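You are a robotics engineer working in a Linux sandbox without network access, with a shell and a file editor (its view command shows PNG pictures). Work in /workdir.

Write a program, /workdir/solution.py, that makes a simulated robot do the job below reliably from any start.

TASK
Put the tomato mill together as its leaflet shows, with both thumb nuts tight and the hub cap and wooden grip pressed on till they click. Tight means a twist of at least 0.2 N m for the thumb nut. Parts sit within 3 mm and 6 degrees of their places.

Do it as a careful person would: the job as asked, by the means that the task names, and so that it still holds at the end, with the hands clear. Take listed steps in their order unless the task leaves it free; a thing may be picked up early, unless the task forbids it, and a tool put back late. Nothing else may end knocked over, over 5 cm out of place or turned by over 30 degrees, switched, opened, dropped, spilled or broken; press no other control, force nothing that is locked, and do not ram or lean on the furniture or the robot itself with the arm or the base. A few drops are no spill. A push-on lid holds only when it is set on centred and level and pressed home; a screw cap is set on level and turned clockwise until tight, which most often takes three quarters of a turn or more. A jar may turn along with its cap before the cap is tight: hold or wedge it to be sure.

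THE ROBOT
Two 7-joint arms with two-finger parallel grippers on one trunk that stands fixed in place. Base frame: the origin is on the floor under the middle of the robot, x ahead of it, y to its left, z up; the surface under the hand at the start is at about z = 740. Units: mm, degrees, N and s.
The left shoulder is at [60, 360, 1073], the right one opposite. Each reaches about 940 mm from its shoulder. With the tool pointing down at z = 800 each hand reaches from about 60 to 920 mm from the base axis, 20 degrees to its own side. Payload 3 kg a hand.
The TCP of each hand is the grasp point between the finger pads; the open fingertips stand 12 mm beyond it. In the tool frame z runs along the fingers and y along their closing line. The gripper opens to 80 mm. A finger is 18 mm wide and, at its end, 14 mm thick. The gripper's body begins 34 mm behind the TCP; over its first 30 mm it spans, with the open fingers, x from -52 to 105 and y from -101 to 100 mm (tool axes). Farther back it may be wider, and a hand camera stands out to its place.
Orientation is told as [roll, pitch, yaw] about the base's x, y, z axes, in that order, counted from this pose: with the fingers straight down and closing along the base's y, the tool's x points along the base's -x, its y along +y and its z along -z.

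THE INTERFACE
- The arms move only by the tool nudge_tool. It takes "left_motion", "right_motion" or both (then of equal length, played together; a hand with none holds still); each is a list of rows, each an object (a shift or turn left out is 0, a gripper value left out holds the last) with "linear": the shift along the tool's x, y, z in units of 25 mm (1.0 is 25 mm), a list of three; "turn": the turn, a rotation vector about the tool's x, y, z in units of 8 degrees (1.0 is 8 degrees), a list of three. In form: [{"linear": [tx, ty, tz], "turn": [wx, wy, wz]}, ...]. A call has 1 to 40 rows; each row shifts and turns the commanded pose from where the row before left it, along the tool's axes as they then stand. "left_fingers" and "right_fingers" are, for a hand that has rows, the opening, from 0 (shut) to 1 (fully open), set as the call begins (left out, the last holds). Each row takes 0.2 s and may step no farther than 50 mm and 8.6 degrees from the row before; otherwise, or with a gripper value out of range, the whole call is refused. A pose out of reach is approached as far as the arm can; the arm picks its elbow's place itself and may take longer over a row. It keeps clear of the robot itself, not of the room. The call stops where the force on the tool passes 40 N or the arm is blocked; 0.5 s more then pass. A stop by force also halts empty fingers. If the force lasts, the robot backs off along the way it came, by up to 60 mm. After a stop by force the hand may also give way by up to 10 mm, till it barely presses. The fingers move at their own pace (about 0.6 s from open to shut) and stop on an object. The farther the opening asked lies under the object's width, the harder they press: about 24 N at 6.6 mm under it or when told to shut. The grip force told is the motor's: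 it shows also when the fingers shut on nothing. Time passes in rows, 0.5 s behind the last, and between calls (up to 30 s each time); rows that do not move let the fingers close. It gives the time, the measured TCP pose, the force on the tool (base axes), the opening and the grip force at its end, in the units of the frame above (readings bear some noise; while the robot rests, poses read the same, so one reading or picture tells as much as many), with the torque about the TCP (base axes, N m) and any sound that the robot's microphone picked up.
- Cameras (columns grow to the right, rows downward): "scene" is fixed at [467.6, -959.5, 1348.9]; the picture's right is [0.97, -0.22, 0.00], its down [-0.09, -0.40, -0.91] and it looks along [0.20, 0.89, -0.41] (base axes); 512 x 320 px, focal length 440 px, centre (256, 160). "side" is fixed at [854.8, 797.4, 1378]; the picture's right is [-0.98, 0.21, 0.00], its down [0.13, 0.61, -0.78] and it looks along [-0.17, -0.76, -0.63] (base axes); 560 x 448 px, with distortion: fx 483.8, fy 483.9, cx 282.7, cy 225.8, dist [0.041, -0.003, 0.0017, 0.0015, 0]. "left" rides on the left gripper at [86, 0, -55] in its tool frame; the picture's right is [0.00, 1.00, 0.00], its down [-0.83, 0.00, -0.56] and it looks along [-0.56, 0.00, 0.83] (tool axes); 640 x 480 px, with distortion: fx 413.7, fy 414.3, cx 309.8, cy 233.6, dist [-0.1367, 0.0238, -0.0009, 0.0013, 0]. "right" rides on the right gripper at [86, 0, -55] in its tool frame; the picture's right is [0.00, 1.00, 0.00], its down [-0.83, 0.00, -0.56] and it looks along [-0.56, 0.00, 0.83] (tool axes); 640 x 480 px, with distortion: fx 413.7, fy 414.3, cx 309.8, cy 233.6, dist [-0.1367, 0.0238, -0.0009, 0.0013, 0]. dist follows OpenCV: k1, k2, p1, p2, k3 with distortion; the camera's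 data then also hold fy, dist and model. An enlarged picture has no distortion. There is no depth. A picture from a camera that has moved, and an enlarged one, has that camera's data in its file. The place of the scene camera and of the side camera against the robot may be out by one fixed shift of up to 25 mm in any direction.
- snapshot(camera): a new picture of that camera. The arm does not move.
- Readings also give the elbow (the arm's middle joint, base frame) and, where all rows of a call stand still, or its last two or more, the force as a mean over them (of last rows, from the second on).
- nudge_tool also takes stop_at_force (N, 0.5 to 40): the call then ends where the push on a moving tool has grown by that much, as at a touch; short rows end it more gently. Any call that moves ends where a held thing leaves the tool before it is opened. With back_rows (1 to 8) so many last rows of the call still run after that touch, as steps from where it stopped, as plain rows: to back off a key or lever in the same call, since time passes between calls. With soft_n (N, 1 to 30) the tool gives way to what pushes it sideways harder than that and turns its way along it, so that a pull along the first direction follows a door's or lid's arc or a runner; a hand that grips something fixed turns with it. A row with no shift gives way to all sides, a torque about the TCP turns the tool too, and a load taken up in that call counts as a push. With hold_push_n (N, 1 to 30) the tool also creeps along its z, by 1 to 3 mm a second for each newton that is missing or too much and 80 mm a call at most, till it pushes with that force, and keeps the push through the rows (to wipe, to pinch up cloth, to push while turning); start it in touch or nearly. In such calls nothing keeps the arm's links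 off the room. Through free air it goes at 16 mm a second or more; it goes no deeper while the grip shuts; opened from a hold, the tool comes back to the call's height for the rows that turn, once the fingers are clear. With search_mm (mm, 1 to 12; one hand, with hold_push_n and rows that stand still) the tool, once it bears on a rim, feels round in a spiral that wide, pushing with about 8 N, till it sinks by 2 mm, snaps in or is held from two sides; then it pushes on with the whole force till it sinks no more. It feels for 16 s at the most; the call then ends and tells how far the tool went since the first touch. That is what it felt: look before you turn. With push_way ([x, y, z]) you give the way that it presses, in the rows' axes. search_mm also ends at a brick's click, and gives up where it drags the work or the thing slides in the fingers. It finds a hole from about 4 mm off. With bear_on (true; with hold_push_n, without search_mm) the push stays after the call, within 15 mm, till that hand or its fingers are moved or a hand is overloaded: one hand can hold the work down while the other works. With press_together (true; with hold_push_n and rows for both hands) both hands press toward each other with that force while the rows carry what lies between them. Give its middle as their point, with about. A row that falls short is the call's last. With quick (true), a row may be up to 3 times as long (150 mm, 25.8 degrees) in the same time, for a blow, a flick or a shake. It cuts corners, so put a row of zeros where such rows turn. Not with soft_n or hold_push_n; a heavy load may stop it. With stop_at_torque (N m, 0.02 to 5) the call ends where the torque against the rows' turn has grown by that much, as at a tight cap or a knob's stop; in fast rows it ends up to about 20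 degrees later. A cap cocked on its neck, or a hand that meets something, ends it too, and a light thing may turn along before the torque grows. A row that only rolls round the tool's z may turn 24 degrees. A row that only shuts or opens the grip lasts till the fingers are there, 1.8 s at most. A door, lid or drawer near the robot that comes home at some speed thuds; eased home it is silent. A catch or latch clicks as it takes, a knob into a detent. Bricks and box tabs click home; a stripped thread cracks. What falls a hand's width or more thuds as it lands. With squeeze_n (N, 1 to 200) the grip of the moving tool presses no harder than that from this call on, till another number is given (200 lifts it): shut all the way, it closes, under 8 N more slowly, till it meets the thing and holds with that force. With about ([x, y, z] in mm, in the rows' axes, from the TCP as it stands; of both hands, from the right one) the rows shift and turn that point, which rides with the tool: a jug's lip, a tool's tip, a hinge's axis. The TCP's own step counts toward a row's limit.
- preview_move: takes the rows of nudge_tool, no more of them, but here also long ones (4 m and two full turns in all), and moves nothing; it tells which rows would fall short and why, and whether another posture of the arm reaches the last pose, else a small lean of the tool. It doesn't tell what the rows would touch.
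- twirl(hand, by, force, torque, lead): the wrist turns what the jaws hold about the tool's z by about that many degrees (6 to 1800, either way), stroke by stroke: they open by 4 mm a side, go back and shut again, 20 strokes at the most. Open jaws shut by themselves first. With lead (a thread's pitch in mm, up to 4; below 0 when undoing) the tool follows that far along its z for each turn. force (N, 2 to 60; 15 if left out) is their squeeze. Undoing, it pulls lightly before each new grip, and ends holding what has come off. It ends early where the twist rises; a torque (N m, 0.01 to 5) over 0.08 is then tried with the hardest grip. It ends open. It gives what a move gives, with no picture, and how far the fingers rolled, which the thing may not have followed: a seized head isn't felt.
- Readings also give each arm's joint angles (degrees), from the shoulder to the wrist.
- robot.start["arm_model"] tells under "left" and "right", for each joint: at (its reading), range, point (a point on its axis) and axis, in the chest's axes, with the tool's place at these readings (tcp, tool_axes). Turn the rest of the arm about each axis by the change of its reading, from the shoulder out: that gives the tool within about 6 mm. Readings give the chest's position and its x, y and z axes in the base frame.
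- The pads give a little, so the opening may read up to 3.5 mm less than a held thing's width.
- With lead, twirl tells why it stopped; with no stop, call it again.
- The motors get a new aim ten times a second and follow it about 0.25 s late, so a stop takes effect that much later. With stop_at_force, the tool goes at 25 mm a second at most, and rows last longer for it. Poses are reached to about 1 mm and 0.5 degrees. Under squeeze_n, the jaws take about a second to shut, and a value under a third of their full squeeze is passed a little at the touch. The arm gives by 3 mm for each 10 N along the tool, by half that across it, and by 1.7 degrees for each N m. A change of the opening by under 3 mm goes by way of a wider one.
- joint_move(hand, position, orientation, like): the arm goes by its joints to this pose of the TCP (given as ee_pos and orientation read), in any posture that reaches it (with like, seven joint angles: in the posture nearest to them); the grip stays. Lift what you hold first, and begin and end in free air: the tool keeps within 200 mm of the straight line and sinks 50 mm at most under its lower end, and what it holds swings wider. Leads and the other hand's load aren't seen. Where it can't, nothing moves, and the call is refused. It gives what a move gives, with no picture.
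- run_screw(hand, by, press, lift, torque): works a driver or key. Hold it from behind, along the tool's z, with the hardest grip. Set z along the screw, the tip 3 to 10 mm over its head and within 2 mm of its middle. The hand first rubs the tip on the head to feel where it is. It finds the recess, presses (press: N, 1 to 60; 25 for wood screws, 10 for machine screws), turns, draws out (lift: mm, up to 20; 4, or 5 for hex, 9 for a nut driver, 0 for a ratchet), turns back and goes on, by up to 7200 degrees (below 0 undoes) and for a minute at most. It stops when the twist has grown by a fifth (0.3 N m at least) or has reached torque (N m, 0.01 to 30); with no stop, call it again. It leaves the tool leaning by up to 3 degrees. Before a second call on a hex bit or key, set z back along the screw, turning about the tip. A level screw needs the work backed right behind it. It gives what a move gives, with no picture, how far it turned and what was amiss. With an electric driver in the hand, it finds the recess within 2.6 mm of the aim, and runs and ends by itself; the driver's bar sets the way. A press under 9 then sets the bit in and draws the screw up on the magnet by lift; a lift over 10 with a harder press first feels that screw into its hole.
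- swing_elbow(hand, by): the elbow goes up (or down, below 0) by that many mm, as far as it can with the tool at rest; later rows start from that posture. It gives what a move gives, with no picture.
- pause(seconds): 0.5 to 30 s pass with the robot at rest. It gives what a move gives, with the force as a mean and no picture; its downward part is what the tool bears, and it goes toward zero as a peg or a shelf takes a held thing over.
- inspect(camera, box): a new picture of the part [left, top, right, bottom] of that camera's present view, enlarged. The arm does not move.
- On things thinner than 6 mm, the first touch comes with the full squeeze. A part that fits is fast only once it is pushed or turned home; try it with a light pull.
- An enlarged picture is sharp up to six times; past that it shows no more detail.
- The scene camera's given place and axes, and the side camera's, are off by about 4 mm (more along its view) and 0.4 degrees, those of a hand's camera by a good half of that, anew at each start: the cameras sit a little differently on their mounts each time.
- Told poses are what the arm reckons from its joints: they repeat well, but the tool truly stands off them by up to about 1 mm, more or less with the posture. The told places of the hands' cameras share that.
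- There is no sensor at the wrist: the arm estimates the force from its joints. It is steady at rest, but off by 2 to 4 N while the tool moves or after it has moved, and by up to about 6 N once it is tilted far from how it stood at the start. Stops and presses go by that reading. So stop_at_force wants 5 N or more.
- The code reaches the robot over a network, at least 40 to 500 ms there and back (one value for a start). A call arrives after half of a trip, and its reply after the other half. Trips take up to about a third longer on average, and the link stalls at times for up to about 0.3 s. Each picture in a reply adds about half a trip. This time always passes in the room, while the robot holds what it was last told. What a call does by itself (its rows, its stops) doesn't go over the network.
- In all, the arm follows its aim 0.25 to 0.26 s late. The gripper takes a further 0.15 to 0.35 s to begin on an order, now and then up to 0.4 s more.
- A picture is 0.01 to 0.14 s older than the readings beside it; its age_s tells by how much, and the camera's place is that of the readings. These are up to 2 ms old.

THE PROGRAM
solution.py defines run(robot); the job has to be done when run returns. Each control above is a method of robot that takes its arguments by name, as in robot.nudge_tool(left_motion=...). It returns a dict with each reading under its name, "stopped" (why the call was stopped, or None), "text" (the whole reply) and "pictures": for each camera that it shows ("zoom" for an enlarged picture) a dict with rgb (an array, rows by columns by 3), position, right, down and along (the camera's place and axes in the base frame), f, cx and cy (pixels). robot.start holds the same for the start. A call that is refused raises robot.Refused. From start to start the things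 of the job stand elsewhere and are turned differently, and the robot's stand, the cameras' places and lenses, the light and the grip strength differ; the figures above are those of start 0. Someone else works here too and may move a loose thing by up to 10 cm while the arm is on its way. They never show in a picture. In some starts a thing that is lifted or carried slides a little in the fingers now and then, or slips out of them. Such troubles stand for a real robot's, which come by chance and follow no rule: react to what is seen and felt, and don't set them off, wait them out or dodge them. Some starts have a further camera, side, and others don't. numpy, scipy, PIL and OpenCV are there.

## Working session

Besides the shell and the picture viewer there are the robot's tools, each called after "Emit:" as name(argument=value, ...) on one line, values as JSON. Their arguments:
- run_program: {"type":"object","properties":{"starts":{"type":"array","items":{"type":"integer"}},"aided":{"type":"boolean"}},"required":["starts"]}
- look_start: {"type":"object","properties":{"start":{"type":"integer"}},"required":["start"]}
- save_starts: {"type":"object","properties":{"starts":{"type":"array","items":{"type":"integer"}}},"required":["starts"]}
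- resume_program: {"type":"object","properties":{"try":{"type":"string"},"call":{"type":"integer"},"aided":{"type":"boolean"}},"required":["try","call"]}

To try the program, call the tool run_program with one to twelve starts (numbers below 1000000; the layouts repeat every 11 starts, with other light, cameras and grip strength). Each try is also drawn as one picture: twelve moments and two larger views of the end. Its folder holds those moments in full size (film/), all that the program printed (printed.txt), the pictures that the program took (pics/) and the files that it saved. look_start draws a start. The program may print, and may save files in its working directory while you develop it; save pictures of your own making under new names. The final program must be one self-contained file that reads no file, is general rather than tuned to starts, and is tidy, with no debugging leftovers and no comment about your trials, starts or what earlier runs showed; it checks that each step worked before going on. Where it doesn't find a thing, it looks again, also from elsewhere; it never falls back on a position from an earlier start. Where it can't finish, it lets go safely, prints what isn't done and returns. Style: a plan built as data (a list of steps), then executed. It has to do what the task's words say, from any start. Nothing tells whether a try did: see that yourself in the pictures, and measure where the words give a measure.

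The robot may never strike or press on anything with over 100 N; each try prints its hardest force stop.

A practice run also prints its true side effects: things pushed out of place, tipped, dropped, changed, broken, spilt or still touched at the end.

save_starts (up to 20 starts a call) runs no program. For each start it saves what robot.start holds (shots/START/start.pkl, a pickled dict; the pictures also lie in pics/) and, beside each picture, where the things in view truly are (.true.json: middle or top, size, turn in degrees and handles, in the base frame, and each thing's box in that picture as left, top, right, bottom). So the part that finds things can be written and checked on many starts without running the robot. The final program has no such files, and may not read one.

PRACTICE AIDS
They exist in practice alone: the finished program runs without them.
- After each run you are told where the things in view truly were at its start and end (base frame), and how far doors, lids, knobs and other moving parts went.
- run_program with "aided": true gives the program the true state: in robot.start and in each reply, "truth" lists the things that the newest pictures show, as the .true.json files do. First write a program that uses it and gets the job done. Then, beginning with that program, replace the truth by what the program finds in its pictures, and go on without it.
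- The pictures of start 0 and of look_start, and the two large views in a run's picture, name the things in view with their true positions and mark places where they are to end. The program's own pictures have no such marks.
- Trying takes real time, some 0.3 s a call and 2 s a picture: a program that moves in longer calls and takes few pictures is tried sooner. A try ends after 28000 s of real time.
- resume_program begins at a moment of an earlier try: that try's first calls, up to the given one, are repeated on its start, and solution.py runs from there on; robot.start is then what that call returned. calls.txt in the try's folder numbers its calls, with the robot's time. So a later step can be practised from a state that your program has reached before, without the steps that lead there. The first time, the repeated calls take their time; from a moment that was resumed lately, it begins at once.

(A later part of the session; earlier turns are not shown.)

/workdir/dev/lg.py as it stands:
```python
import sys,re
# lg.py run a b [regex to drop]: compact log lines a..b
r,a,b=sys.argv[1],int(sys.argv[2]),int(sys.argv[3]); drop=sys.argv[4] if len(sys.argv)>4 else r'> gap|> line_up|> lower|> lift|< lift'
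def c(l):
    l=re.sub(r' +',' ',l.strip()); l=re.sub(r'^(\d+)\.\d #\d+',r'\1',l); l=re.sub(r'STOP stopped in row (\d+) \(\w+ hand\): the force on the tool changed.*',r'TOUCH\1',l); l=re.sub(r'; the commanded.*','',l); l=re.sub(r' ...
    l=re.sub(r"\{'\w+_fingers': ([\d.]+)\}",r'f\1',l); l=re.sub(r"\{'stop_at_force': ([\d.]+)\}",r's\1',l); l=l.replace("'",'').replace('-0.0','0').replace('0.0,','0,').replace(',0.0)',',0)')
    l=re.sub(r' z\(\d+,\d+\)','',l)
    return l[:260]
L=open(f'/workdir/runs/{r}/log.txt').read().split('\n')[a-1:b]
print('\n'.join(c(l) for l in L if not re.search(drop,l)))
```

Emit:
run_program(starts=[20,21,22,23,24,25], aided=true)

```text
start 20: the program ran to its end; ended at 1781 s after 704 calls; force stops 0; side effects: none; picture: runs/026_start20/film.png
truly, at the start (base frame, mm): mill stand middle [805.0, 110.0, 828.0], turned -95.0 degrees; catch cup middle [726.0, 316.0, 766.0], turned -100.0 degrees; mill bowl middle [887.0, 345.0, 765.0], turned -90.0 degrees; sieve disc middle [877.0, -62.0, 750.0], turned -88.0 degrees; paddle spindle middle [755.0, -62.0, 791.0], turned -85.0 degrees; steel spring middle [790.0, -170.0, 760.0], turned -78.0 degrees; bridge bar middle [696.0, 86.0, 746.0], turned -83.0 degrees; spacer sleeve middle [603.0, 178.0, 751.0], turned -104.0 degrees; spacer sleeve middle [661.0, 218.0, 751.0], turned -80.0 degrees; crank arm middle [665.0, -84.0, 754.0], turned -97.0 degrees; thumb nut middle [637.0, 71.0, 747.0], turned -8.0 degrees; thumb nut middle [583.0, 64.0, 747.0], turned -9.0 degrees; hub cap middle [718.0, -175.0, 747.0], turned -99.0 degrees; wooden grip middle [884.0, -166.0, 758.0], turned -118.0 degrees; drying rod middle [810.0, -249.0, 758.0], turned -90.0 degrees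; drying rod middle [810.0, -222.0, 758.0], turned -90.0 degrees
truly, at the end (base frame, mm): mill stand middle [777.0, 119.0, 828.0], turned -94.0 degrees; catch cup middle [778.0, 119.0, 784.0], turned -104.0 degrees; mill bowl middle [777.0, 120.0, 843.0], turned -94.0 degrees; sieve disc middle [777.0, 120.0, 831.0], turned -154.0 degrees; paddle spindle middle [781.0, 119.0, 875.0], turned 143.0 degrees; steel spring middle [778.0, 118.0, 868.0], turned -84.0 degrees; bridge bar middle [777.0, 119.0, 896.0], turned -95.0 degrees; spacer sleeve middle [782.0, 197.0, 879.0], turned -108.0 degrees; spacer sleeve middle [770.0, 42.0, 879.0], turned -85.0 degrees; crank arm middle [775.0, 96.0, 919.0], turned -95.0 degrees; thumb nut middle [783.0, 197.0, 909.0], turned -48.0 degrees; thumb nut middle [771.0, 41.0, 909.0], turned -37.0 degrees; hub cap middle [777.0, 119.0, 925.0], turned -103.0 degrees; wooden grip middle [773.0, 70.0, 935.0], turned -152.0 degrees; notched rail middle [650.0, -530.0, 751.0], turned -90.0 degrees
stand: the bridge slipped out of the fingers
bridge: the bridge can't be seen where last found
bridge: the bridge can't be seen where last found
bridge: the bridge can't be seen where it was slid to
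nut: the nut slipped out of the fingers
The mill is put together.
sim time 1781, calls 704, cpu 163

start 21: the program ran to its end; ended at 1271 s after 624 calls; force stops 0; side effects: none; picture: runs/026_start21/film.png
truly, at the start (base frame, mm): mill stand middle [819.0, 110.0, 828.0], turned -83.0 degrees; catch cup middle [682.0, 345.0, 766.0], turned -72.0 degrees; mill bowl middle [854.0, 343.0, 765.0], turned -98.0 degrees; sieve disc middle [875.0, -70.0, 750.0], turned -98.0 degrees; paddle spindle middle [771.0, -82.0, 791.0], turned -81.0 degrees; steel spring middle [901.0, -179.0, 760.0], turned -82.0 degrees; bridge bar middle [717.0, 94.0, 746.0], turned -90.0 degrees; spacer sleeve middle [704.0, 224.0, 751.0], turned -114.0 degrees; spacer sleeve middle [641.0, 94.0, 751.0], turned -122.0 degrees; crank arm middle [661.0, -100.0, 754.0], turned -57.0 degrees; thumb nut middle [591.0, 104.0, 747.0], turned -3.0 degrees; thumb nut middle [600.0, 40.0, 747.0], turned -12.0 degrees; hub cap middle [617.0, -33.0, 747.0], turned -109.0 degrees; wooden grip middle [821.0, -158.0, 758.0], turned -91.0 degrees; drying rod middle [810.0, -276.0, 758.0], turned -90.0 degrees; drying rod middle [810.0, -249.0, 758.0], turned -90.0 degrees
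truly, at the end (base frame, mm): mill stand middle [759.0, 118.0, 828.0], turned -84.0 degrees; catch cup middle [760.0, 118.0, 784.0], turned -81.0 degrees; mill bowl middle [760.0, 119.0, 843.0], turned -84.0 degrees; sieve disc middle [759.0, 118.0, 831.0], turned -20.0 degrees; paddle spindle middle [757.0, 121.0, 875.0], turned -83.0 degrees; steel spring middle [759.0, 118.0, 868.0], turned -135.0 degrees; bridge bar middle [760.0, 118.0, 896.0], turned -84.0 degrees; spacer sleeve middle [767.0, 41.0, 879.0], turned -117.0 degrees; spacer sleeve middle [751.0, 196.0, 879.0], turned 155.0 degrees; crank arm middle [762.0, 95.0, 919.0], turned -83.0 degrees; thumb nut middle [768.0, 40.0, 909.0], turned -44.0 degrees; thumb nut middle [751.0, 196.0, 909.0], turned -69.0 degrees; hub cap middle [760.0, 118.0, 925.0], turned -108.0 degrees; wooden grip middle [765.0, 69.0, 935.0], turned 159.0 degrees; notched rail middle [650.0, -530.0, 751.0], turned -90.0 degrees
nut: the nut slipped out of the fingers
grip: the grip slipped out of the fingers
cap: the cap isn't seen sitting in its place
The mill is put together.
sim time 1271, calls 624, cpu 82

start 22: the program ran to its end; ended at 1304 s after 574 calls; force stops 0; side effects: none; picture: runs/026_start22/film.png
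truly, at the start (base frame, mm): mill stand middle [819.0, 119.0, 828.0], turned -89.0 degrees; catch cup middle [705.0, 332.0, 766.0], turned -82.0 degrees; mill bowl middle [860.0, 332.0, 765.0], turned -90.0 degrees; sieve disc middle [878.0, -37.0, 750.0], turned -85.0 degrees; paddle spindle middle [768.0, -77.0, 791.0], turned -83.0 degrees; steel spring middle [789.0, -148.0, 760.0], turned -71.0 degrees; bridge bar middle [700.0, 154.0, 746.0], turned -98.0 degrees; spacer sleeve middle [580.0, 129.0, 751.0], turned -86.0 degrees; spacer sleeve middle [604.0, 188.0, 751.0], turned -55.0 degrees; crank arm middle [672.0, -78.0, 754.0], turned -56.0 degrees; thumb nut middle [628.0, 68.0, 747.0], turned -33.0 degrees; thumb nut middle [709.0, 14.0, 747.0], turned -19.0 degrees; hub cap middle [719.0, -163.0, 747.0], turned -124.0 degrees; wooden grip middle [876.0, -149.0, 758.0], turned -91.0 degrees; drying rod middle [810.0, -222.0, 758.0], turned -90.0 degrees; drying rod middle [810.0, -249.0, 758.0], turned -90.0 degrees
truly, at the end (base frame, mm): mill stand middle [772.0, 134.0, 828.0], turned -88.0 degrees; catch cup middle [773.0, 133.0, 784.0], turned -81.0 degrees; mill bowl middle [772.0, 133.0, 843.0], turned -88.0 degrees; sieve disc middle [771.0, 134.0, 831.0], turned -112.0 degrees; paddle spindle middle [775.0, 134.0, 875.0], turned 152.0 degrees; steel spring middle [772.0, 134.0, 868.0], turned -72.0 degrees; bridge bar middle [772.0, 133.0, 896.0], turned -89.0 degrees; spacer sleeve middle [774.0, 56.0, 879.0], turned -85.0 degrees; spacer sleeve middle [770.0, 212.0, 879.0], turned -54.0 degrees; crank arm middle [772.0, 110.0, 919.0], turned -88.0 degrees; thumb nut middle [775.0, 56.0, 909.0], turned -60.0 degrees; thumb nut middle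 [770.0, 212.0, 909.0], turned -93.0 degrees; hub cap middle [771.0, 134.0, 925.0], turned -121.0 degrees; wooden grip middle [773.0, 85.0, 935.0], turned -149.0 degrees; notched rail middle [650.0, -530.0, 751.0], turned -90.0 degrees
spring: the spring slipped out of the fingers
The mill is put together.
sim time 1304, calls 574, cpu 70

start 23: the program ran to its end; ended at 1110 s after 485 calls; force stops 0; side effects: none; picture: runs/026_start23/film.png
truly, at the start (base frame, mm): mill stand middle [819.0, 120.0, 828.0], turned -83.0 degrees; catch cup middle [683.0, 332.0, 766.0], turned -67.0 degrees; mill bowl middle [839.0, 340.0, 765.0], turned -89.0 degrees; sieve disc middle [891.0, -71.0, 750.0], turned -90.0 degrees; paddle spindle middle [764.0, -62.0, 791.0], turned -78.0 degrees; steel spring middle [795.0, -175.0, 760.0], turned -118.0 degrees; bridge bar middle [709.0, 152.0, 746.0], turned -89.0 degrees; spacer sleeve middle [656.0, 250.0, 751.0], turned -107.0 degrees; spacer sleeve middle [666.0, 122.0, 751.0], turned -105.0 degrees; crank arm middle [674.0, -63.0, 754.0], turned -121.0 degrees; thumb nut middle [637.0, 75.0, 747.0], turned -11.0 degrees; thumb nut middle [693.0, 15.0, 747.0], turned -19.0 degrees; hub cap middle [600.0, -73.0, 747.0], turned -52.0 degrees; wooden grip middle [881.0, -151.0, 758.0], turned -123.0 degrees; drying rod middle [810.0, -222.0, 758.0], turned -90.0 degrees; drying rod middle [810.0, -249.0, 758.0], turned -90.0 degrees
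truly, at the end (base frame, mm): mill stand middle [762.0, 127.0, 828.0], turned -83.0 degrees; catch cup middle [762.0, 127.0, 784.0], turned -75.0 degrees; mill bowl middle [762.0, 127.0, 843.0], turned -84.0 degrees; sieve disc middle [763.0, 126.0, 831.0], turned -97.0 degrees; paddle spindle middle [762.0, 123.0, 875.0], turned 37.0 degrees; steel spring middle [764.0, 126.0, 868.0], turned -123.0 degrees; bridge bar middle [762.0, 127.0, 896.0], turned -83.0 degrees; spacer sleeve middle [770.0, 50.0, 879.0], turned -101.0 degrees; spacer sleeve middle [752.0, 205.0, 879.0], turned -143.0 degrees; crank arm middle [766.0, 103.0, 919.0], turned -83.0 degrees; thumb nut middle [771.0, 50.0, 909.0], turned -96.0 degrees; thumb nut middle [753.0, 205.0, 909.0], turned -148.0 degrees; hub cap middle [763.0, 126.0, 925.0], turned -48.0 degrees; wooden grip middle [769.0, 78.0, 935.0], turned -132.0 degrees; notched rail middle [650.0, -530.0, 751.0], turned -90.0 degrees
The mill is put together.
sim time 1109, calls 485, cpu 51

start 24: the program ran to its end; ended at 1255 s after 524 calls; force stops 0; side effects: none; picture: runs/026_start24/film.png
truly, at the start (base frame, mm): mill stand middle [812.0, 108.0, 828.0], turned -92.0 degrees; catch cup middle [707.0, 293.0, 766.0], turned -86.0 degrees; mill bowl middle [848.0, 329.0, 765.0], turned -82.0 degrees; sieve disc middle [890.0, -61.0, 750.0], turned -65.0 degrees; paddle spindle middle [778.0, -58.0, 791.0], turned -77.0 degrees; steel spring middle [813.0, -141.0, 760.0], turned -94.0 degrees; bridge bar middle [684.0, 114.0, 746.0], turned -90.0 degrees; spacer sleeve middle [582.0, 158.0, 751.0], turned -112.0 degrees; spacer sleeve middle [638.0, 131.0, 751.0], turned -107.0 degrees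; crank arm middle [695.0, -45.0, 754.0], turned -109.0 degrees; thumb nut middle [627.0, 81.0, 747.0], turned -5.0 degrees; thumb nut middle [599.0, 16.0, 747.0], turned -23.0 degrees; hub cap middle [686.0, -118.0, 747.0], turned -97.0 degrees; wooden grip middle [872.0, -173.0, 758.0], turned -89.0 degrees; drying rod middle [810.0, -276.0, 758.0], turned -90.0 degrees; drying rod middle [810.0, -249.0, 758.0], turned -90.0 degrees
truly, at the end (base frame, mm): mill stand middle [767.0, 114.0, 828.0], turned -88.0 degrees; catch cup middle [768.0, 114.0, 784.0], turned -85.0 degrees; mill bowl middle [768.0, 114.0, 843.0], turned -88.0 degrees; sieve disc middle [767.0, 114.0, 831.0], turned -54.0 degrees; paddle spindle middle [772.0, 114.0, 875.0], turned 152.0 degrees; steel spring middle [768.0, 113.0, 868.0], turned -130.0 degrees; bridge bar middle [767.0, 114.0, 896.0], turned -88.0 degrees; spacer sleeve middle [770.0, 36.0, 879.0], turned -111.0 degrees; spacer sleeve middle [764.0, 192.0, 879.0], turned -136.0 degrees; crank arm middle [768.0, 90.0, 919.0], turned -88.0 degrees; thumb nut middle [764.0, 192.0, 909.0], turned -63.0 degrees; thumb nut middle [770.0, 36.0, 909.0], turned -53.0 degrees; hub cap middle [768.0, 113.0, 925.0], turned -95.0 degrees; wooden grip middle [769.0, 65.0, 935.0], turned -146.0 degrees; notched rail middle [650.0, -530.0, 751.0], turned -90.0 degrees
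spring: the spring can't be seen where last found
The mill is put together.
sim time 1255, calls 524, cpu 64

start 25: the program ran to its end; ended at 1497 s after 652 calls; force stops 0; side effects: none; picture: runs/026_start25/film.png
truly, at the start (base frame, mm): mill stand middle [802.0, 122.0, 828.0], turned -88.0 degrees; catch cup middle [660.0, 292.0, 766.0], turned -74.0 degrees; mill bowl middle [885.0, 350.0, 765.0], turned -92.0 degrees; sieve disc middle [876.0, -67.0, 750.0], turned -79.0 degrees; paddle spindle middle [763.0, -89.0, 791.0], turned -90.0 degrees; steel spring middle [744.0, -20.0, 760.0], turned -65.0 degrees; bridge bar middle [704.0, 102.0, 746.0], turned -91.0 degrees; spacer sleeve middle [662.0, 179.0, 751.0], turned -93.0 degrees; spacer sleeve middle [760.0, 253.0, 751.0], turned -70.0 degrees; crank arm middle [652.0, -83.0, 754.0], turned -86.0 degrees; thumb nut middle [648.0, 94.0, 747.0], turned -14.0 degrees; thumb nut middle [653.0, 33.0, 747.0], turned 5.0 degrees; hub cap middle [740.0, -164.0, 747.0], turned -63.0 degrees; wooden grip middle [894.0, -177.0, 758.0], turned -66.0 degrees; drying rod middle [810.0, -222.0, 758.0], turned -90.0 degrees; drying rod middle [810.0, -249.0, 758.0], turned -90.0 degrees
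truly, at the end (base frame, mm): mill stand middle [768.0, 128.0, 828.0], turned -86.0 degrees; catch cup middle [769.0, 127.0, 784.0], turned -99.0 degrees; mill bowl middle [769.0, 127.0, 843.0], turned -85.0 degrees; sieve disc middle [769.0, 127.0, 831.0], turned -180.0 degrees; paddle spindle middle [767.0, 130.0, 875.0], turned -86.0 degrees; steel spring middle [769.0, 127.0, 868.0], turned -152.0 degrees; bridge bar middle [769.0, 127.0, 896.0], turned -86.0 degrees; spacer sleeve middle [762.0, 206.0, 879.0], turned -104.0 degrees; spacer sleeve middle [774.0, 50.0, 879.0], turned -52.0 degrees; crank arm middle [771.0, 103.0, 919.0], turned -86.0 degrees; thumb nut middle [762.0, 206.0, 909.0], turned -96.0 degrees; thumb nut middle [774.0, 50.0, 909.0], turned -109.0 degrees; hub cap middle [769.0, 127.0, 925.0], turned -58.0 degrees; wooden grip middle [773.0, 78.0, 935.0], turned -61.0 degrees; notched rail middle [650.0, -530.0, 751.0], turned -90.0 degrees
stand: the bowl didn't meet the table
spindle: the spindle can't be seen where last found
cap: the cap isn't seen sitting in its place
The mill is put together.
sim time 1497, calls 652, cpu 171
```

```bash
cd /workdir; for s in 20 21 22 23 24 25; do echo "== $s"; grep -n "TROUBLE\|REFUSED\|JOINT_MOVE" runs/026_start$s/log.txt | sed 's/  */ /g' | cut -c1-160; done
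```

```text
== 20
27: 47.0 #24 TROUBLE the bridge slipped out of the fingers
662: 595.0 #308 TROUBLE the bridge can't be seen where last found
829: 759.0 #372 TROUBLE the bridge can't be seen where last found
943: 873.3 #423 TROUBLE the bridge can't be seen where it was slid to
1080:1009.7 #501 TROUBLE the nut slipped out of the fingers
== 21
678: 526.5 #362 TROUBLE the nut slipped out of the fingers
951:1111.8 #505 TROUBLE the grip slipped out of the fingers
1103:1204.5 #573 TROUBLE the cap isn't seen sitting in its place
== 22
539: 507.9 #297 TROUBLE the spring slipped out of the fingers
== 23
== 24
475: 443.4 #254 TROUBLE the spring can't be seen where last found
== 25
197: 193.1 #89 TROUBLE the bowl didn't meet the table
484: 484.9 #245 TROUBLE the spindle can't be seen where last found
1251:1468.5 #633 TROUBLE the cap isn't seen sitting in its place
```

View /workdir/runs/026_start20/film.png

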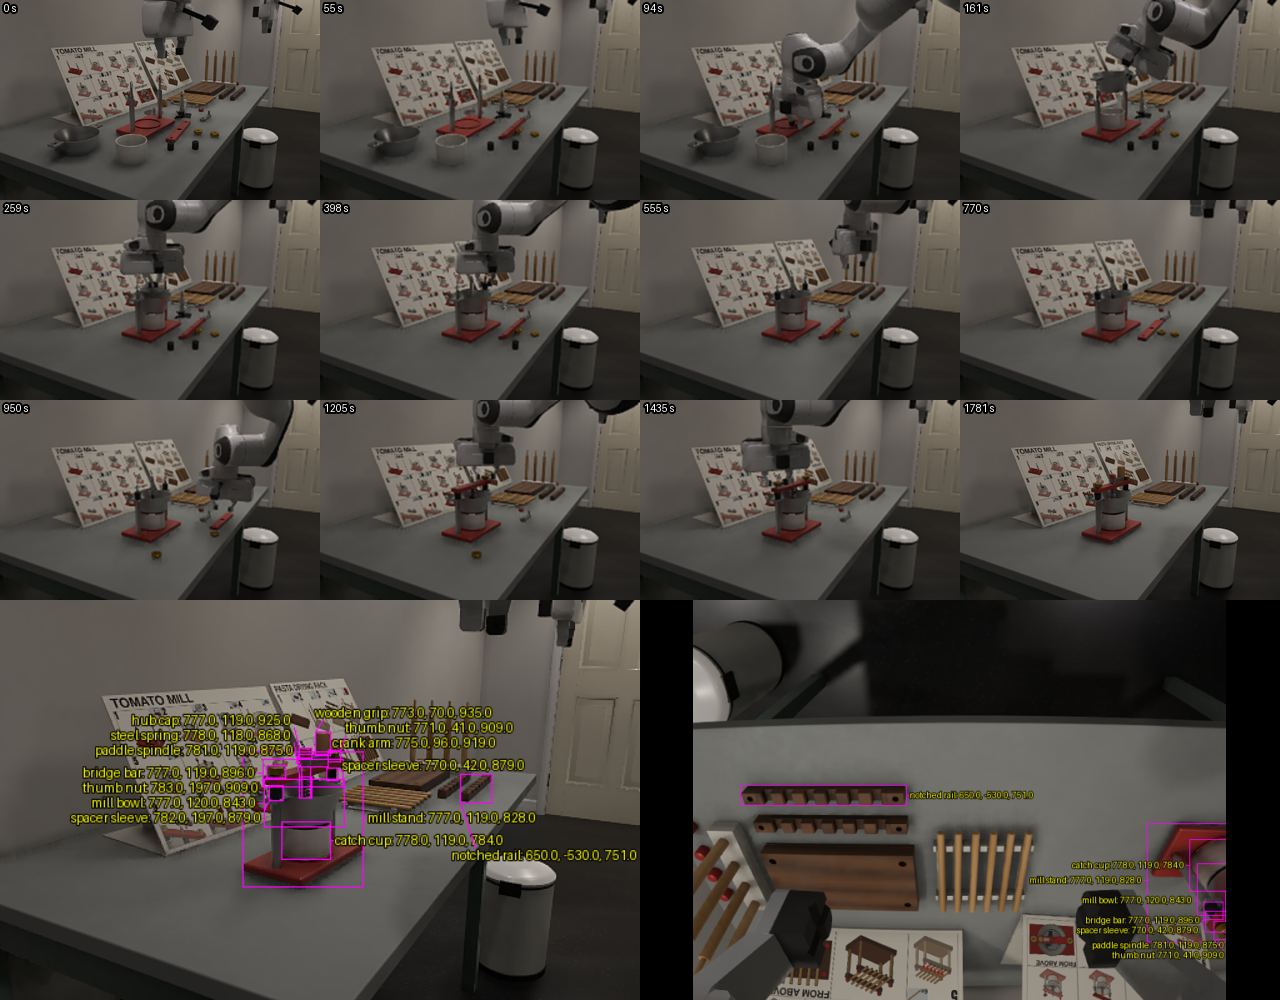

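```bash
cd /workdir; python3 dev/lg.py 026_start21 1075 1190 '> gap|> line_up|> lower|> lift|< lift|search_about' | cut -c1-210
```

```text
1195 fit550 views_of spindle~ [l138] e0.00 c0.34 s0.04 d (0,0,0) (0,0,0) mid (759.5,119.4,875.0) y-84.1 t0.0 TRUE (757,122,875) y-84.0 t0
1195 fit551 line_up cap [l138] e0.80 c0.56 s0.88 d (-0.1,0.2,0.1) (0.1,0.1,0) mid (759.5,117.5,927.9) y6.8 t0.1 TRUE (760,118,927) y-107.0 t0
1195 < gap (2.9,3.3)
1196 . l 2 s12 (760,116.8,936.6) (0,0,-53.2) F (-0.1,-1.0,2.6) w 19.9
1197 . l 1 (761.9,115.6,936.2) (-0.1,0.2,-53.7) F (-2.3,0.6,2.7) w 19.9
1199 . l 5 s6 (762.3,115.7,934.3) (-0.1,0.2,-53.7) F (-4.2,1.7,3.1) w 19.9 TOUCH5
1199 < lower (1.0)
1199 fit552 see_held cap [l139] e0.77 c0.57 s0.88 d (-0.1,0.1,0.1) (0,0,0) mid (761.7,116.4,928.2) y6.3 t0.2 TRUE (762,117,927) y-107.0 t0
1199 fit555 views_of spindle+ [l139] e0.60 c0.36 s0.03 d (-0.3,0.6,0.3) (0,0,-0.4) mid (759.2,120,875.3) y-84.5 t0.0 TRUE (758,121,876) y-83.0 t1
1199 fit556 refit_rider spindle [l139] e0.39 c0.56 s0.02 d (0.1,0.2,0) (0,0,7.1) mid (759.0,119.8,875.0) y-77.3 t0.0 TRUE (758,121,876) y-83.0 t1
1199 fit557 views_of spindle~ [l139] e0.51 c0.00 s0.06 d (0.8,0.5,0.1) (0,0,0) mid (760,120.5,875.1) y-84.5 t0.0 TRUE (758,121,876) y-83.0 t1
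1199 fit558 line_up cap [l139] e0.78 c0.57 s0.86 d (-0.9,-0.4,0) (0,0,0) mid (760.9,116.0,928.1) y6.3 t0.2 TRUE (762,117,927) y-107.0 t0
1199 < gap (3.2,1.8)
1201 . l 8 s12 (761.2,115.9,933.1) (-0.3,0.3,-53.7) F (-4.6,1.5,2.1) w 19.9 TOUCH7
1201 > let_go left
1203 . l 2 f0.42 (760.9,115.9,933.0) (-0.3,0.3,-53.8) F (1.1,-0.1,2.1) w 33.9
1204 . l 5 (763.0,115.1,978.2) (0,0,-53.8) F (-1.2,-0.4,0.1) w 33.9
1204 > confirm cap cap
1204 fit559 views_of spindle+ [l140] e0.66 c0.86 s0.03 d (-0.3,-0.8,0) (0,0,-0.3) mid (758.9,119.2,875.0) y-84.8 t0.0 TRUE (757,121,875) y-83.0 t0
1204 fit560 refit_rider spindle [l140] e0.51 c0.88 s0.04 d (0.8,0.3,0) (0,0,1.5) mid (759.7,119.4,875.0) y-83.2 t0.0 TRUE (757,121,875) y-83.0 t0
1204 fit561 views_of spindle~ [l140] e0.00 c0.00 s0.00 d (0,0,0) (0,0,0) mid (759.7,119.4,875.0) y-83.2 t0.0 TRUE (757,121,875) y-83.0 t0
1204 fit562 fit_on_guide cap [l140] e0.85 c0.66 s0.89 d (-3.7,0.3,1.4) (0,-0.1,0) mid (759.1,116.7,926.4) y-84.2 t0.1 TRUE (760,118,925) y-108.0 t0
1204 < gap (1.4,3.7)
1204 TROUBLE the cap isnt seen sitting in its place
1204 > survey cap
1207 . l 9 f1.0 (639.5,299.5,1039.9) (0,7.9,0.2) F (-1.8,2.2,2.1) w 80.1 J(-14,13,22,106,-4,70,9)
1209 . l 6 f1.0 (639.9,129.9,1040.3) (0.3,8.0,0.1) F (0.5,0.7,0.9) w 80.1
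1211 . l 8 f1.0 (460.3,340.4,1101.7) (-0.1,-0.1,0) F (0.9,-0.8,1.3) w 80.1 J(-15,-28,16,142,8,66,-4)
1213 . r 10 f1.0 (640,-19.4,1040.1) (-0.2,8.2,-0.3) F (-1.3,-1.8,-0.1) w 80.1 J(21,29,11,82,-1,77,31)
1215 . r 6 f1.0 (639.6,-189.8,1039.7) (0.2,8.0,0) F (-0.4,-0.5,1.5) w 80.1
1215 sightings566 cap (707,77,768) t90 m0.61 sc0.70 q0.33 | (702,147,768) t89 m0.61 sc0.66 q0.35 | (700,175,768) t89 m0.60 sc0.64 q0.35 TRUE (760,118,925) y-108.0 t0
1215 > seek_on_guide cap cap
1221 . r 7 f1.0 (460.3,-339.7,1102.4) (-0.2,-0.1,0.2) F (-1.3,-1.6,0) w 80.1
1221 > take_lookout left
1223 . l 8 f1.0 (663.5,149.8,1075.0) (0.1,-13.9,-19.1) F (-1.1,1.2,2.8) w 80.1 J(-6,10,26,111,-6,47,4)
1224 . l 1 (663.7,149.5,1074.1) (0,-14.0,-19.0) F (-1.0,0.7,2.6) w 80.1
1224 < take_lookout (1.0)
1224 fit567 views_of spindle+ [l145] e0.54 c0.49 s0.07 d (-0.6,1.0,0) (0,0,0) mid (759.1,120.3,875.0) y-83.2 t0.0 TRUE (757,121,875) y-83.0 t0
1224 fit568 refit_rider spindle [l145] e0.39 c0.45 s0.05 d (0.7,-0.1,0) (0,0,3.7) mid (759.6,120,875.0) y-79.5 t0.0 TRUE (757,121,875) y-83.0 t0
1224 fit569 views_of spindle~ [l145] e0.36 c0.05 s0.17 d (0.1,1.4,-0.2) (0,0,0) mid (759.7,121.4,874.8) y-79.5 t0.0 TRUE (757,121,875) y-83.0 t0
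1224 fit570 fit_on_guide cap [l145] e0.92 c0.74 s0.90 d (-2.1,-2.9,-0.9) (-0.4,-0.5,0) mid (760.7,114.5,924.1) y-84.1 t0.7 TRUE (760,118,925) y-108.0 t0
1224 fit573 seek_on_guide cap~ [l145] e0.93 c0.77 s0.96 d (0,0,0) (0,0,0) mid (760.7,114.6,924.2) y-84.1 t0.7 TRUE (760,118,925) y-108.0 t0
1224 > press_on cap
1224 < gap (-0.7,3.6)
1224 > bring_on cap
1224 > pick cap left
1227 . l 8 f0.42 (760.6,114.7,982.5) (0.2,-0.9,-54.6) F (0.1,0.3,0.8) w 33.6 J(1,43,26,73,-18,68,-26)
1228 . l 1 (760.4,114.7,976.2) (0.2,-1.0,-54.0) F (0.2,0.4,1.2) w 33.6
1228 fit576 refit look_close cap [l147] e0.75 c0.67 s0.89 d (-0.6,1.1,0.4) (0,0,0) mid (760.1,115.6,924.5) y-84.1 t0.7 TRUE (760,118,925) y-108.0 t0
1228 fit577 refit either_way cap [l147] e0.63 c0.64 s0.92 d (-1.0,1.6,0.2) (0,0,0) mid (759.1,117.2,924.3) y95.9 t179.3 TRUE (760,118,925) y-108.0 t0
1228 fit578 either_way cap~ [l147] e0.39 c0.63 s0.81 d (-1.1,0.1,-0.2) (0,0,0) mid (758.0,117.3,923.9) y95.9 t179.3 TRUE (760,118,925) y-108.0 t0
1229 . l 3 (760.2,115.2,957.7) (0.2,-0.5,-54.0) F (0.2,0.8,1.2) w 33.6
1230 . l 2 s9 (759.4,115.6,949.8) (0.2,-0.5,-54.0) F (0,1.0,1.7) w 33.6
1232 . l 4 s9 (759.8,115.7,931.3) (0.2,-0.5,-54.0) F (0.8,0.4,3.0) w 33.6
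1233 . l 3 f0.0 (760.2,115.8,931.7) (0.2,-0.5,-53.9) F (1.7,0.4,2.4) w 19.9
1235 . l 6 s14 (759.9,115.7,954.7) (0.2,-0.5,-54.0) F (-0.2,1.4,0.9) w 19.9 HEARD pop
1235 fit579 see_held cap [l148] e0.85 c0.60 s0.89 d (-0.5,0.6,2.0) (0.1,0.2,0) mid (759.5,116.2,949.2) y-84.0 t0.3 TRUE (760,118,949) y-108.0 t0
1236 . l 2 (762.8,117.1,952.1) (-0.2,-0.2,-54.0) F (0.2,0.9,0.9) w 19.9
1237 . l 1 (763.6,116.9,951.7) (-0.2,-0.2,-54.0) F (0.2,0.8,0.9) w 19.9
1237 fit582 see_held cap [l149] e0.82 c0.56 s0.89 d (0,0,0) (0.1,0.1,0) mid (763.1,117.4,946.2) y-84.0 t0.3 TRUE (763,119,945) y-108.0 t1
1237 fit583 see_held cap [l149] e0.84 c0.56 s0.89 d (0.1,-0.1,4.9) (0,0,0) mid (763.3,117.3,946.0) y-84.0 t0.3 TRUE (763,119,945) y-108.0 t1
1237 fit585 views_of spindle+ [l149] e0.59 c0.82 s0.16 d (1.0,-1.3,0) (0,0,-0.1) mid (760.6,118.7,875.0) y-79.6 t0.0 TRUE (757,121,875) y-83.0 t0
1237 fit586 refit_rider spindle [l149] e0.40 c0.86 s0.13 d (-0.2,0,0) (0,0,-3.2) mid (760.6,118.9,875.0) y-82.8 t0.0 TRUE (757,121,875) y-83.0 t0
1237 fit587 views_of spindle~ [l149] e0.47 c0.89 s0.38 d (-0.9,-1.7,0.5) (0,0,0) mid (759.7,117.1,875.5) y-82.7 t0.0 TRUE (757,121,875) y-83.0 t0
1237 fit588 line_up cap [l149] e0.82 c0.56 s0.84 d (0.9,1.7,-0.5) (0,0,0) mid (764.0,119.1,945.6) y-84.0 t0.3 TRUE (763,119,945) y-108.0 t1
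1237 < gap (20.7,3.1)
1238 . l 2 (763.2,113.3,946.3) (0.2,-0.5,-54.5) F (-0.9,1.5,1.4) w 19.9
1239 . l 2 (763.3,113.5,943.2) (0.2,-0.5,-54.5) F (-1.4,0.7,1.5) w 19.9
1241 . l 8 s6 (763.4,113.6,939.5) (0.2,-0.5,-54.5) F (-0.4,0.9,2.2) w 19.9 TOUCH5
1245 . l 17 (763.9,113.6,939.4) (0.6,-0.2,-53.9) F (-0.2,-0.1,6.3) w 19.9 J(3,46,24,73,-20,64,-25)
1246 . l 5 s6 (763.9,113.8,939.5) (0.7,-0.3,-53.9) F (0,0.5,2.5) w 19.9 TOUCH4
1250 . l 17 (763.5,113.0,939.1) (0.4,-0.1,-53.9) F (0.2,0.9,6.8) w 19.9 J(3,46,24,73,-19,65,-25)
1251 . l 5 s6 (763.9,113.0,939.3) (0.3,0,-53.9) F (0.3,0.6,3.7) w 19.9 TOUCH4
1251 < lower (0.0)
1251 > watch cap cap
1251 > take_lookout right
1254 . r 10 f1.0 (544.5,26.7,1032.3) (-0.5,-39.7,22.3) F (-0.7,-0.2,0) w 80.1 J(7,6,28,128,-60,13,67)
1255 . r 1 (544.4,26.4,1032.8) (0.3,-39.9,21.9) F (-0.1,0.4,0) w 80.1
1255 < take_lookout (1.0)
1255 fit589 see_held cap [l150] e0.81 c0.56 s0.89 d (-0.1,0.1,0.1) (0.1,0.2,0) mid (762.4,114.6,933.8) y-83.9 t0.7 TRUE (762,116,933) y-108.0 t1
1255 fit590 see_held cap [l150] e0.82 c0.56 s0.89 d (0,0,5.0) (0.1,0.1,0) mid (762.4,114.4,933.7) y-83.9 t0.6 TRUE (762,116,933) y-108.0 t1
1255 fit592 views_of spindle+ [l150] e0.69 c0.46 s0.07 d (-0.4,0.4,0) (0,0,0.1) mid (760.2,119.3,875.0) y-82.7 t0.0 TRUE (757,121,875) y-83.0 t0
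1255 fit593 refit_rider spindle [l150] e0.48 c0.63 s0.06 d (-0.8,-0.6,0) (0,0,-0.9) mid (759.4,118.8,875.0) y-83.6 t0.0 TRUE (757,121,875) y-83.0 t0
1255 fit594 views_of spindle~ [l150] e0.56 c0.63 s0.19 d (-1.9,0.5,-0.6) (0,0,0) mid (757.5,119.2,874.4) y-83.6 t0.0 TRUE (757,121,875) y-83.0 t0
1255 fit595 views_of spindle+ [r151] e0.58 c0.77 s0.07 d (-1.1,1.5,1.1) (0,0,0.2) mid (758.3,120.2,876.1) y-83.4 t0.0 TRUE (757,121,875) y-83.0 t0
1255 fit596 views_of spindle~ [r151] e0.64 c0.87 s0.24 d (-1.0,1.4,-0.6) (0,0,0) mid (758.4,120.2,874.4) y-83.6 t0.0 TRUE (757,121,875) y-83.0 t0
1255 fit597 line_up cap [l150, r151] e0.76 c0.54 s0.84 d (2.5,-1.3,0) (-0.4,-0.2,0) mid (764.8,113.3,933.8) y-83.9 t0.2 TRUE (762,116,933) y-108.0 t1
1255 < gap (8.8,3.4)
1256 . l 2 s12 (763.0,114.2,941.3) (0.3,0.1,-53.9) F (0.2,-0.5,0) w 19.9
1257 . l 1 (760.7,115.7,942.7) (0,-0.4,-54.4) F (0.8,-1.1,-1.0) w 19.9
1259 . l 8 s6 (760.7,115.9,932.8) (0,-0.3,-54.4) F (0.7,-1.2,0.8) w 19.9 TOUCH8
1259 < lower (1.0)
1259 fit598 see_held cap [l152] e0.80 c0.56 s0.89 d (-0.2,0.2,0.2) (-0.2,-0.1,0) mid (760,116.8,927.5) y-84.4 t0.2 TRUE (760,118,927) y-108.0 t0
1259 fit601 views_of spindle+ [l152] e0.63 c0.67 s0.01 d (0.1,-0.2,0) (0,0,0) mid (759.5,118.5,875.0) y-83.6 t0.0 TRUE (757,121,875) y-83.0 t0
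1259 fit602 refit_rider spindle [l152] e0.52 c0.97 s0.01 d (0.4,0.3,0) (0,0,0.9) mid (759.8,118.8,875.0) y-82.7 t0.0 TRUE (757,121,875) y-83.0 t0
1259 fit603 views_of spindle~ [l152] e0.00 c0.00 s0.01 d (0,0,0) (0,0,0) mid (759.5,118.5,875.0) y-83.6 t0.0 TRUE (757,121,875) y-83.0 t0
1259 fit604 views_of spindle+ [r153] e0.54 c0.77 s0.04 d (-1.3,1.5,1.2) (0,0,0.2) mid (758.2,120,876.2) y-83.4 t0.0 TRUE (757,121,875) y-83.0 t0
1259 fit605 views_of spindle~ [r153] e0.00 c0.73 s0.08 d (0,0,0) (0,0,0) mid (759.5,118.5,875.0) y-83.6 t0.0 TRUE (757,121,875) y-83.0 t0
1259 fit606 line_up cap [l152, r153] e0.75 c0.55 s0.89 d (0.4,-0.6,-0.4) (-0.3,-0.1,0) mid (760.3,116.3,927.1) y-84.4 t0.4 TRUE (760,118,927) y-108.0 t0
1259 < gap (2.2,2.4)
```

```bash
cd /workdir; python3 dev/lg.py 026_start25 1232 1290 '> gap|> line_up|> lower|> lift|< lift|search_about' | cut -c1-210; echo; python3 dev/lg.py 026_start25 172 225 '> gap|> line_up|> lower|> lift|< lift|search_about' | cut -c1-210
```

```text
1463 fit722 see_held cap [l148] e0.88 c0.73 s0.87 d (-0.3,0.3,0.2) (0.1,0,0) mid (770.5,127.1,928.0) y4.3 t0.1 TRUE (770,126,927) y-58.0 t0
1463 fit725 views_of spindle+ [l148] e0.56 c0.86 s0.05 d (0,-0.1,0) (0,0,0.1) mid (768.0,129.7,875.0) y-84.4 t0.0 TRUE (767,130,875) y-86.0 t0
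1463 fit726 refit_rider spindle [l148] e0.59 c0.78 s0.06 d (1.3,-1.1,0.1) (0,0,-0.7) mid (769.4,128.6,875.1) y-85.1 t0.0 TRUE (767,130,875) y-86.0 t0
1463 fit727 views_of spindle~ [l148] e0.00 c0.00 s0.05 d (0,0,0) (0,0,0) mid (769.4,128.6,875.0) y-85.1 t0.0 TRUE (767,130,875) y-86.0 t0
1463 fit728 line_up cap [l148] e0.87 c0.73 s0.87 d (-0.1,0.1,0.1) (0.1,0.1,0) mid (770.4,127.3,928.1) y4.3 t0.1 TRUE (770,126,927) y-58.0 t0
1463 < gap (3.1,2.6)
1465 . l 8 s12 (771.4,126.4,932.6) (0,-0.4,-40.7) F (1.2,-0.7,0.1) w 19.6 TOUCH6
1465 > let_go left
1466 . l 2 f0.42 (771.4,126.4,932.6) (0,-0.5,-40.7) F (1.4,-1.3,0.1) w 33.5
1468 . l 5 (770.8,125.7,977.9) (0,-0.5,-40.7) F (0.8,-0.8,-1.0) w 33.5
1468 > confirm cap cap
1468 fit729 views_of spindle+ [l149] e0.65 c0.96 s0.03 d (0.2,-0.1,0) (0,0,0) mid (769.6,128.6,875.0) y-85.2 t0.0 TRUE (767,130,875) y-86.0 t0
1468 fit730 refit_rider spindle [l149] e0.52 c0.84 s0.04 d (1.1,0.3,0) (0,0,1.8) mid (770.6,128.8,875.0) y-83.4 t0.0 TRUE (767,130,875) y-86.0 t0
1468 fit731 views_of spindle~ [l149] e0.00 c0.00 s0.00 d (0,0,0) (0,0,0) mid (770.6,128.8,875.0) y-83.4 t0.0 TRUE (767,130,875) y-86.0 t0
1468 fit732 fit_on_guide cap [l149] e0.87 c0.83 s0.89 d (-3.5,1.2,1.3) (0,-0.2,0) mid (770.3,127.1,926.3) y-85.6 t0.2 TRUE (769,127,925) y-58.0 t0
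1468 < gap (1.4,3.7)
1468 TROUBLE the cap isnt seen sitting in its place
1468 > survey cap
1471 . l 8 f1.0 (640,299.7,1040.9) (0,7.6,0.1) F (0.1,-0.9,0.1) w 79.4 J(-6,12,13,106,-2,70,7)
1473 . l 6 f1.0 (640.7,129.6,1039.5) (0.4,8.2,0.1) F (-0.3,0.8,0.1) w 79.4
1475 . l 8 f1.0 (460.2,340.5,1103.0) (0,0,0) F (1.4,-0.7,-0.1) w 79.4 J(-5,-28,7,141,4,66,-0)
1478 . r 10 f1.0 (640.7,-19.2,1040.2) (0.1,8.1,0) F (-0.4,-0.2,0) w 79.7 J(3,33,35,82,-14,78,38)
1480 . r 6 f1.0 (639.8,-189.6,1040.6) (0.5,7.9,0.1) F (2.1,1.8,-0.7) w 79.7
1480 sightings736 cap (722,87,768) t89 m0.61 sc0.69 q0.33 | (714,157,768) t89 m0.59 sc0.67 q0.32 | (705,197,768) t89 m0.59 sc0.65 q0.33 TRUE (769,127,925) y-58.0 t0
1480 > seek_on_guide cap cap
1488 . r 7 f1.0 (461.5,-339.4,1103.1) (-0.2,-0.2,0) F (1.7,-0.1,-0.8) w 79.7
1488 > take_lookout left
1490 . l 8 f1.0 (674.7,157.0,1073.7) (0,-13.6,-18.2) F (-0.4,-0.6,0) w 79.4 J(3,11,16,109,-4,47,3)
1491 . l 1 (674.8,157.4,1074.1) (0,-13.8,-18.1) F (-0.1,-1.1,-0.4) w 79.4
1491 < take_lookout (1.0)
1491 fit737 views_of spindle+ [l154] e0.50 c0.61 s0.07 d (0.7,0.4,0) (0,0,0.1) mid (771.4,129.1,875.0) y-83.3 t0.0 TRUE (767,130,875) y-86.0 t0
1491 fit738 refit_rider spindle [l154] e0.34 c0.44 s0.04 d (1.3,1.2,0.1) (0,0,0.8) mid (772.6,130.3,875.1) y-82.5 t0.0 TRUE (767,130,875) y-86.0 t0
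1491 fit739 views_of spindle~ [l154] e0.27 c0.11 s0.16 d (0.7,1.1,0.3) (0,0,0) mid (772.1,130.3,875.3) y-83.3 t0.0 TRUE (767,130,875) y-86.0 t0
1491 fit740 fit_on_guide cap [l154] e0.86 c0.77 s0.90 d (-1.8,0.1,-0.2) (-0.5,-0.6,0) mid (772.6,126.3,924.8) y-85.5 t0.8 TRUE (769,127,925) y-58.0 t0
1491 fit743 seek_on_guide cap~ [l154] e0.91 c0.80 s0.95 d (0,0.1,0.1) (0,-0.1,0) mid (772.5,126.4,924.8) y-85.5 t0.9 TRUE (769,127,925) y-58.0 t0
1491 > press_on cap
1491 < gap (-0.1,1.8)
1491 > take_lookout left
1493 . l 2 f1.0 (675.0,158.5,1074.2) (0,-14.3,-18.1) F (0.4,-1.5,-0.6) w 79.4
1494 . l 1 (674.9,158.4,1074.1) (0,-14.3,-18.1) F (0.4,-1.6,-0.2) w 79.4
1494 < take_lookout (1.0)
1494 > confirm cap cap
1494 fit744 views_of spindle+ [l155] e0.53 c0.73 s0.07 d (0.1,-0.1,0) (0,0,0) mid (771.4,129.0,875.0) y-83.3 t0.0 TRUE (767,130,875) y-86.0 t0
1494 fit745 refit_rider spindle [l155] e0.37 c0.95 s0.03 d (1.3,1.4,0.1) (0,0,-0.1) mid (772.7,130.4,875.1) y-83.4 t0.0 TRUE (767,130,875) y-86.0 t0
1494 fit746 views_of spindle~ [l155] e0.00 c0.32 s0.09 d (0,0,0) (0,0,0) mid (771.4,129.0,875.0) y-83.3 t0.0 TRUE (767,130,875) y-86.0 t0
1494 fit747 fit_on_guide cap [l155] e0.85 c0.76 s0.90 d (-1.8,0,-0.3) (-0.6,-0.6,0) mid (772.7,126.2,924.7) y-85.5 t0.8 TRUE (769,127,925) y-58.0 t0
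1494 < gap (-0.1,1.8)
1496 . l 8 f1.0 (460.9,339.6,1102.8) (-0.2,0,-0.2) F (0.3,-1.2,-0.6) w 79.4 J(-7,-28,8,141,4,66,-1)


160 . l 6 (578.6,234.6,823.9) (0,-0.2,55.4) F (0.1,-0.3,-0.1) w 4.1
161 . l 2 (578.6,234.1,801.1) (0,-0.2,55.0) F (1.4,-0.1,-1.6) w 4.1
163 . l 9 s6 (579.0,233.1,789.6) (0,-0.2,54.9) F (1.0,0.1,-0.6) w 4.1 TOUCH8
164 . l 1 s20 (579.0,233.1,789.6) (0,-0.2,54.9) F (1.1,-0.2,-0.6) w 4.1
164 > let_go left
165 . l 2 f0.21 (579.0,233.1,789.6) (0,-0.2,54.9) F (1.0,0,-0.8) w 17.2
167 . l 5 (578.2,233.3,834.8) (0,-0.2,54.9) F (0.7,-0.2,-1.7) w 17.2
167 > pick bowl left
169 . l 3 (578.9,233.6,955.1) (0,-0.2,54.9) F (0.5,-0.4,-0.3) w 17.2
171 . l 8 f0.23 (823.5,368.8,954.2) (-23.8,0.1,73.2) F (1.0,-1.1,0.2) w 17.2 J(12,37,-15,91,29,33,52)
173 . l 3 (823.7,368.7,829.2) (-24.1,0,73.2) F (1.5,-0.4,0.1) w 17.2
173 fit176 refit look_close bowl [l18] e0.46 c0.92 s0.91 d (-1.5,0.8,0.3) (0,0,0) mid (886.3,350.5,765.3) y88.2 t0.0 TRUE (885,350,765) y-92.0 t0
174 . l 3 (822.1,370.4,809.6) (-24.0,0,73.2) F (1.2,-0.2,-0.4) w 17.2
175 . l 2 s9 (822.2,370.2,801.7) (-24.0,0,73.2) F (1.8,-1.1,-0.1) w 17.2
177 . l 4 s9 (829.3,367.5,785.6) (-24.0,0,73.2) F (0.4,-1.4,-0.4) w 17.2
178 . l 3 f0.0 (829.3,367.7,785.7) (-24.2,0.2,73.3) F (1.8,-0.8,0.3) w 3.1
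180 . l 4 s14 (828.8,367.4,799.1) (-23.7,0,73.2) F (1.3,-2.0,-3.1) w 3.1
180 fit177 see_held bowl [l19] e0.49 c0.93 s0.73 d (-0.4,-0.2,-0.8) (2.4,-0.4,0.7) mid (885.3,348.9,776.9) y88.9 t2.5 TRUE (884,348,778) y-94.0 t1
180 turn see_held bowl e0.67 c0.95 s0.15 y88.8 t2.5 TRUE (884,348,778) y-94.0 t1
180 > set_down left
189 . l 39 (599.2,-159.1,828.3) (-23.8,0.3,33.5) F (1.4,-1.1,-2.8) w 3.1 J(49,46,-4,95,26,17,57)
190 . l 2 (599.1,-159.2,801.9) (-24.1,-0.1,33.0) F (1.5,-0.4,-2.0) w 3.1
193 . l 10 s6 (598.6,-159.9,785.5) (-24.4,0.2,33.4) F (0.5,-0.5,2.1) w 3.1
193 TROUBLE the bowl didnt meet the table
194 . l 5 s14 (598.0,-158.7,799.4) (-24.0,0,33.5) F (1.6,-0.9,-3.8) w 3.1
194 > set_down left
201 . l 28 (700.3,410.5,810.2) (-24.7,2.5,-6.9) F (0.7,-0.9,-2.2) w 3.1 J(-16,42,7,96,23,54,-32)
202 . l 1 (700.7,410.6,797.5) (-24.5,2.5,-7.4) F (0.9,-0.2,-2.2) w 3.1
204 . l 9 s6 (701.1,410.5,785.9) (-24.8,2.1,-7.4) F (0.6,0.5,-0.7) w 3.1 TOUCH9
205 . l 1 s20 (701.0,409.8,786.8) (-24.5,2.5,-7.4) F (1.4,0.7,-2.9) w 3.1
205 > let_go left
207 . l 2 f0.23 (700.9,409.8,786.6) (-24.6,2.3,-7.4) F (1.0,0.2,-1.3) w 18.0
208 . l 5 (702.0,417.1,830.1) (-24.6,2.3,-7.4) F (1.3,-0.4,-0.8) w 18.0
208 > survey stand
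210 . l 3 (702.0,417.3,955.2) (-24.6,2.3,-7.3) F (1.0,-0.6,-0.9) w 18.0
213 . l 7 f1.0 (640.4,300.1,1039.6) (0.1,7.9,0.1) F (0.5,-0.5,0.1) w 79.7
215 . l 6 f1.0 (640.3,129.9,1039.0) (0.2,7.9,0.2) F (-0.2,-0.4,-0.7) w 79.7
218 . l 8 f1.0 (461.6,339.1,1102.8) (0,0.1,0.1) F (0.5,-0.5,-0.2) w 79.7 J(2,-27,1,141,1,66,2)
221 . r 10 f1.0 (641.2,-20,1040.5) (0.1,8.2,-0.3) F (0.3,0.3,1.5) w 80.1 J(12,30,22,82,-6,77,34)
223 . r 6 f1.0 (640.6,-190.2,1040.1) (0.3,8.0,-0.1) F (0.6,1.0,0.7) w 80.1
223 fit184 refit recheck sieve [l20, l21, r22, r23] e0.46 c0.91 s0.95 d (-1.1,2.9,-0.2) (0,0,0) mid (877.5,-67.8,750.3) y0.0 t0.0 TRUE (876,-67,750) y-79.0 t0
223 > pick bowl left
254 . r 7 f1.0 (460,-340.4,1103.5) (-0.1,-0.1,0.2) F (2.2,1.9,0.3) w 80.1
257 . l 10 f0.23 (698.4,416.3,955.6) (-24.0,0.2,-7.0) F (0.5,-0.7,-0.2) w 18.5 J(-6,27,-5,98,28,66,-32)
260 . l 3 (697.8,417.4,829.5) (-23.9,0,-6.8) F (1.2,-0.1,-1.5) w 18.5
260 fit196 refit look_close bowl [l25] e0.67 c0.94 s0.92 d (-0.1,1.7,0.8) (0,0,-2.9) mid (690.9,352.7,765.8) y5.4 t0.0 TRUE (690,352,765) y-175.0 t0
261 . l 3 (701.9,419.0,810.2) (-23.9,0,-9.5) F (1.9,0,-0.6) w 18.5
262 . l 2 s9 (701.8,418.8,802.8) (-23.9,0,-9.4) F (1.3,-0.3,-0.4) w 18.5
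264 . l 4 s9 (700.3,411.4,786.3) (-23.9,0,-9.4) F (1.1,-0.8,-1.2) w 18.5
265 . l 3 f0.0 (700.4,411.4,786.5) (-24.1,0.1,-9.3) F (2.2,-1.1,0.1) w 2.9
```

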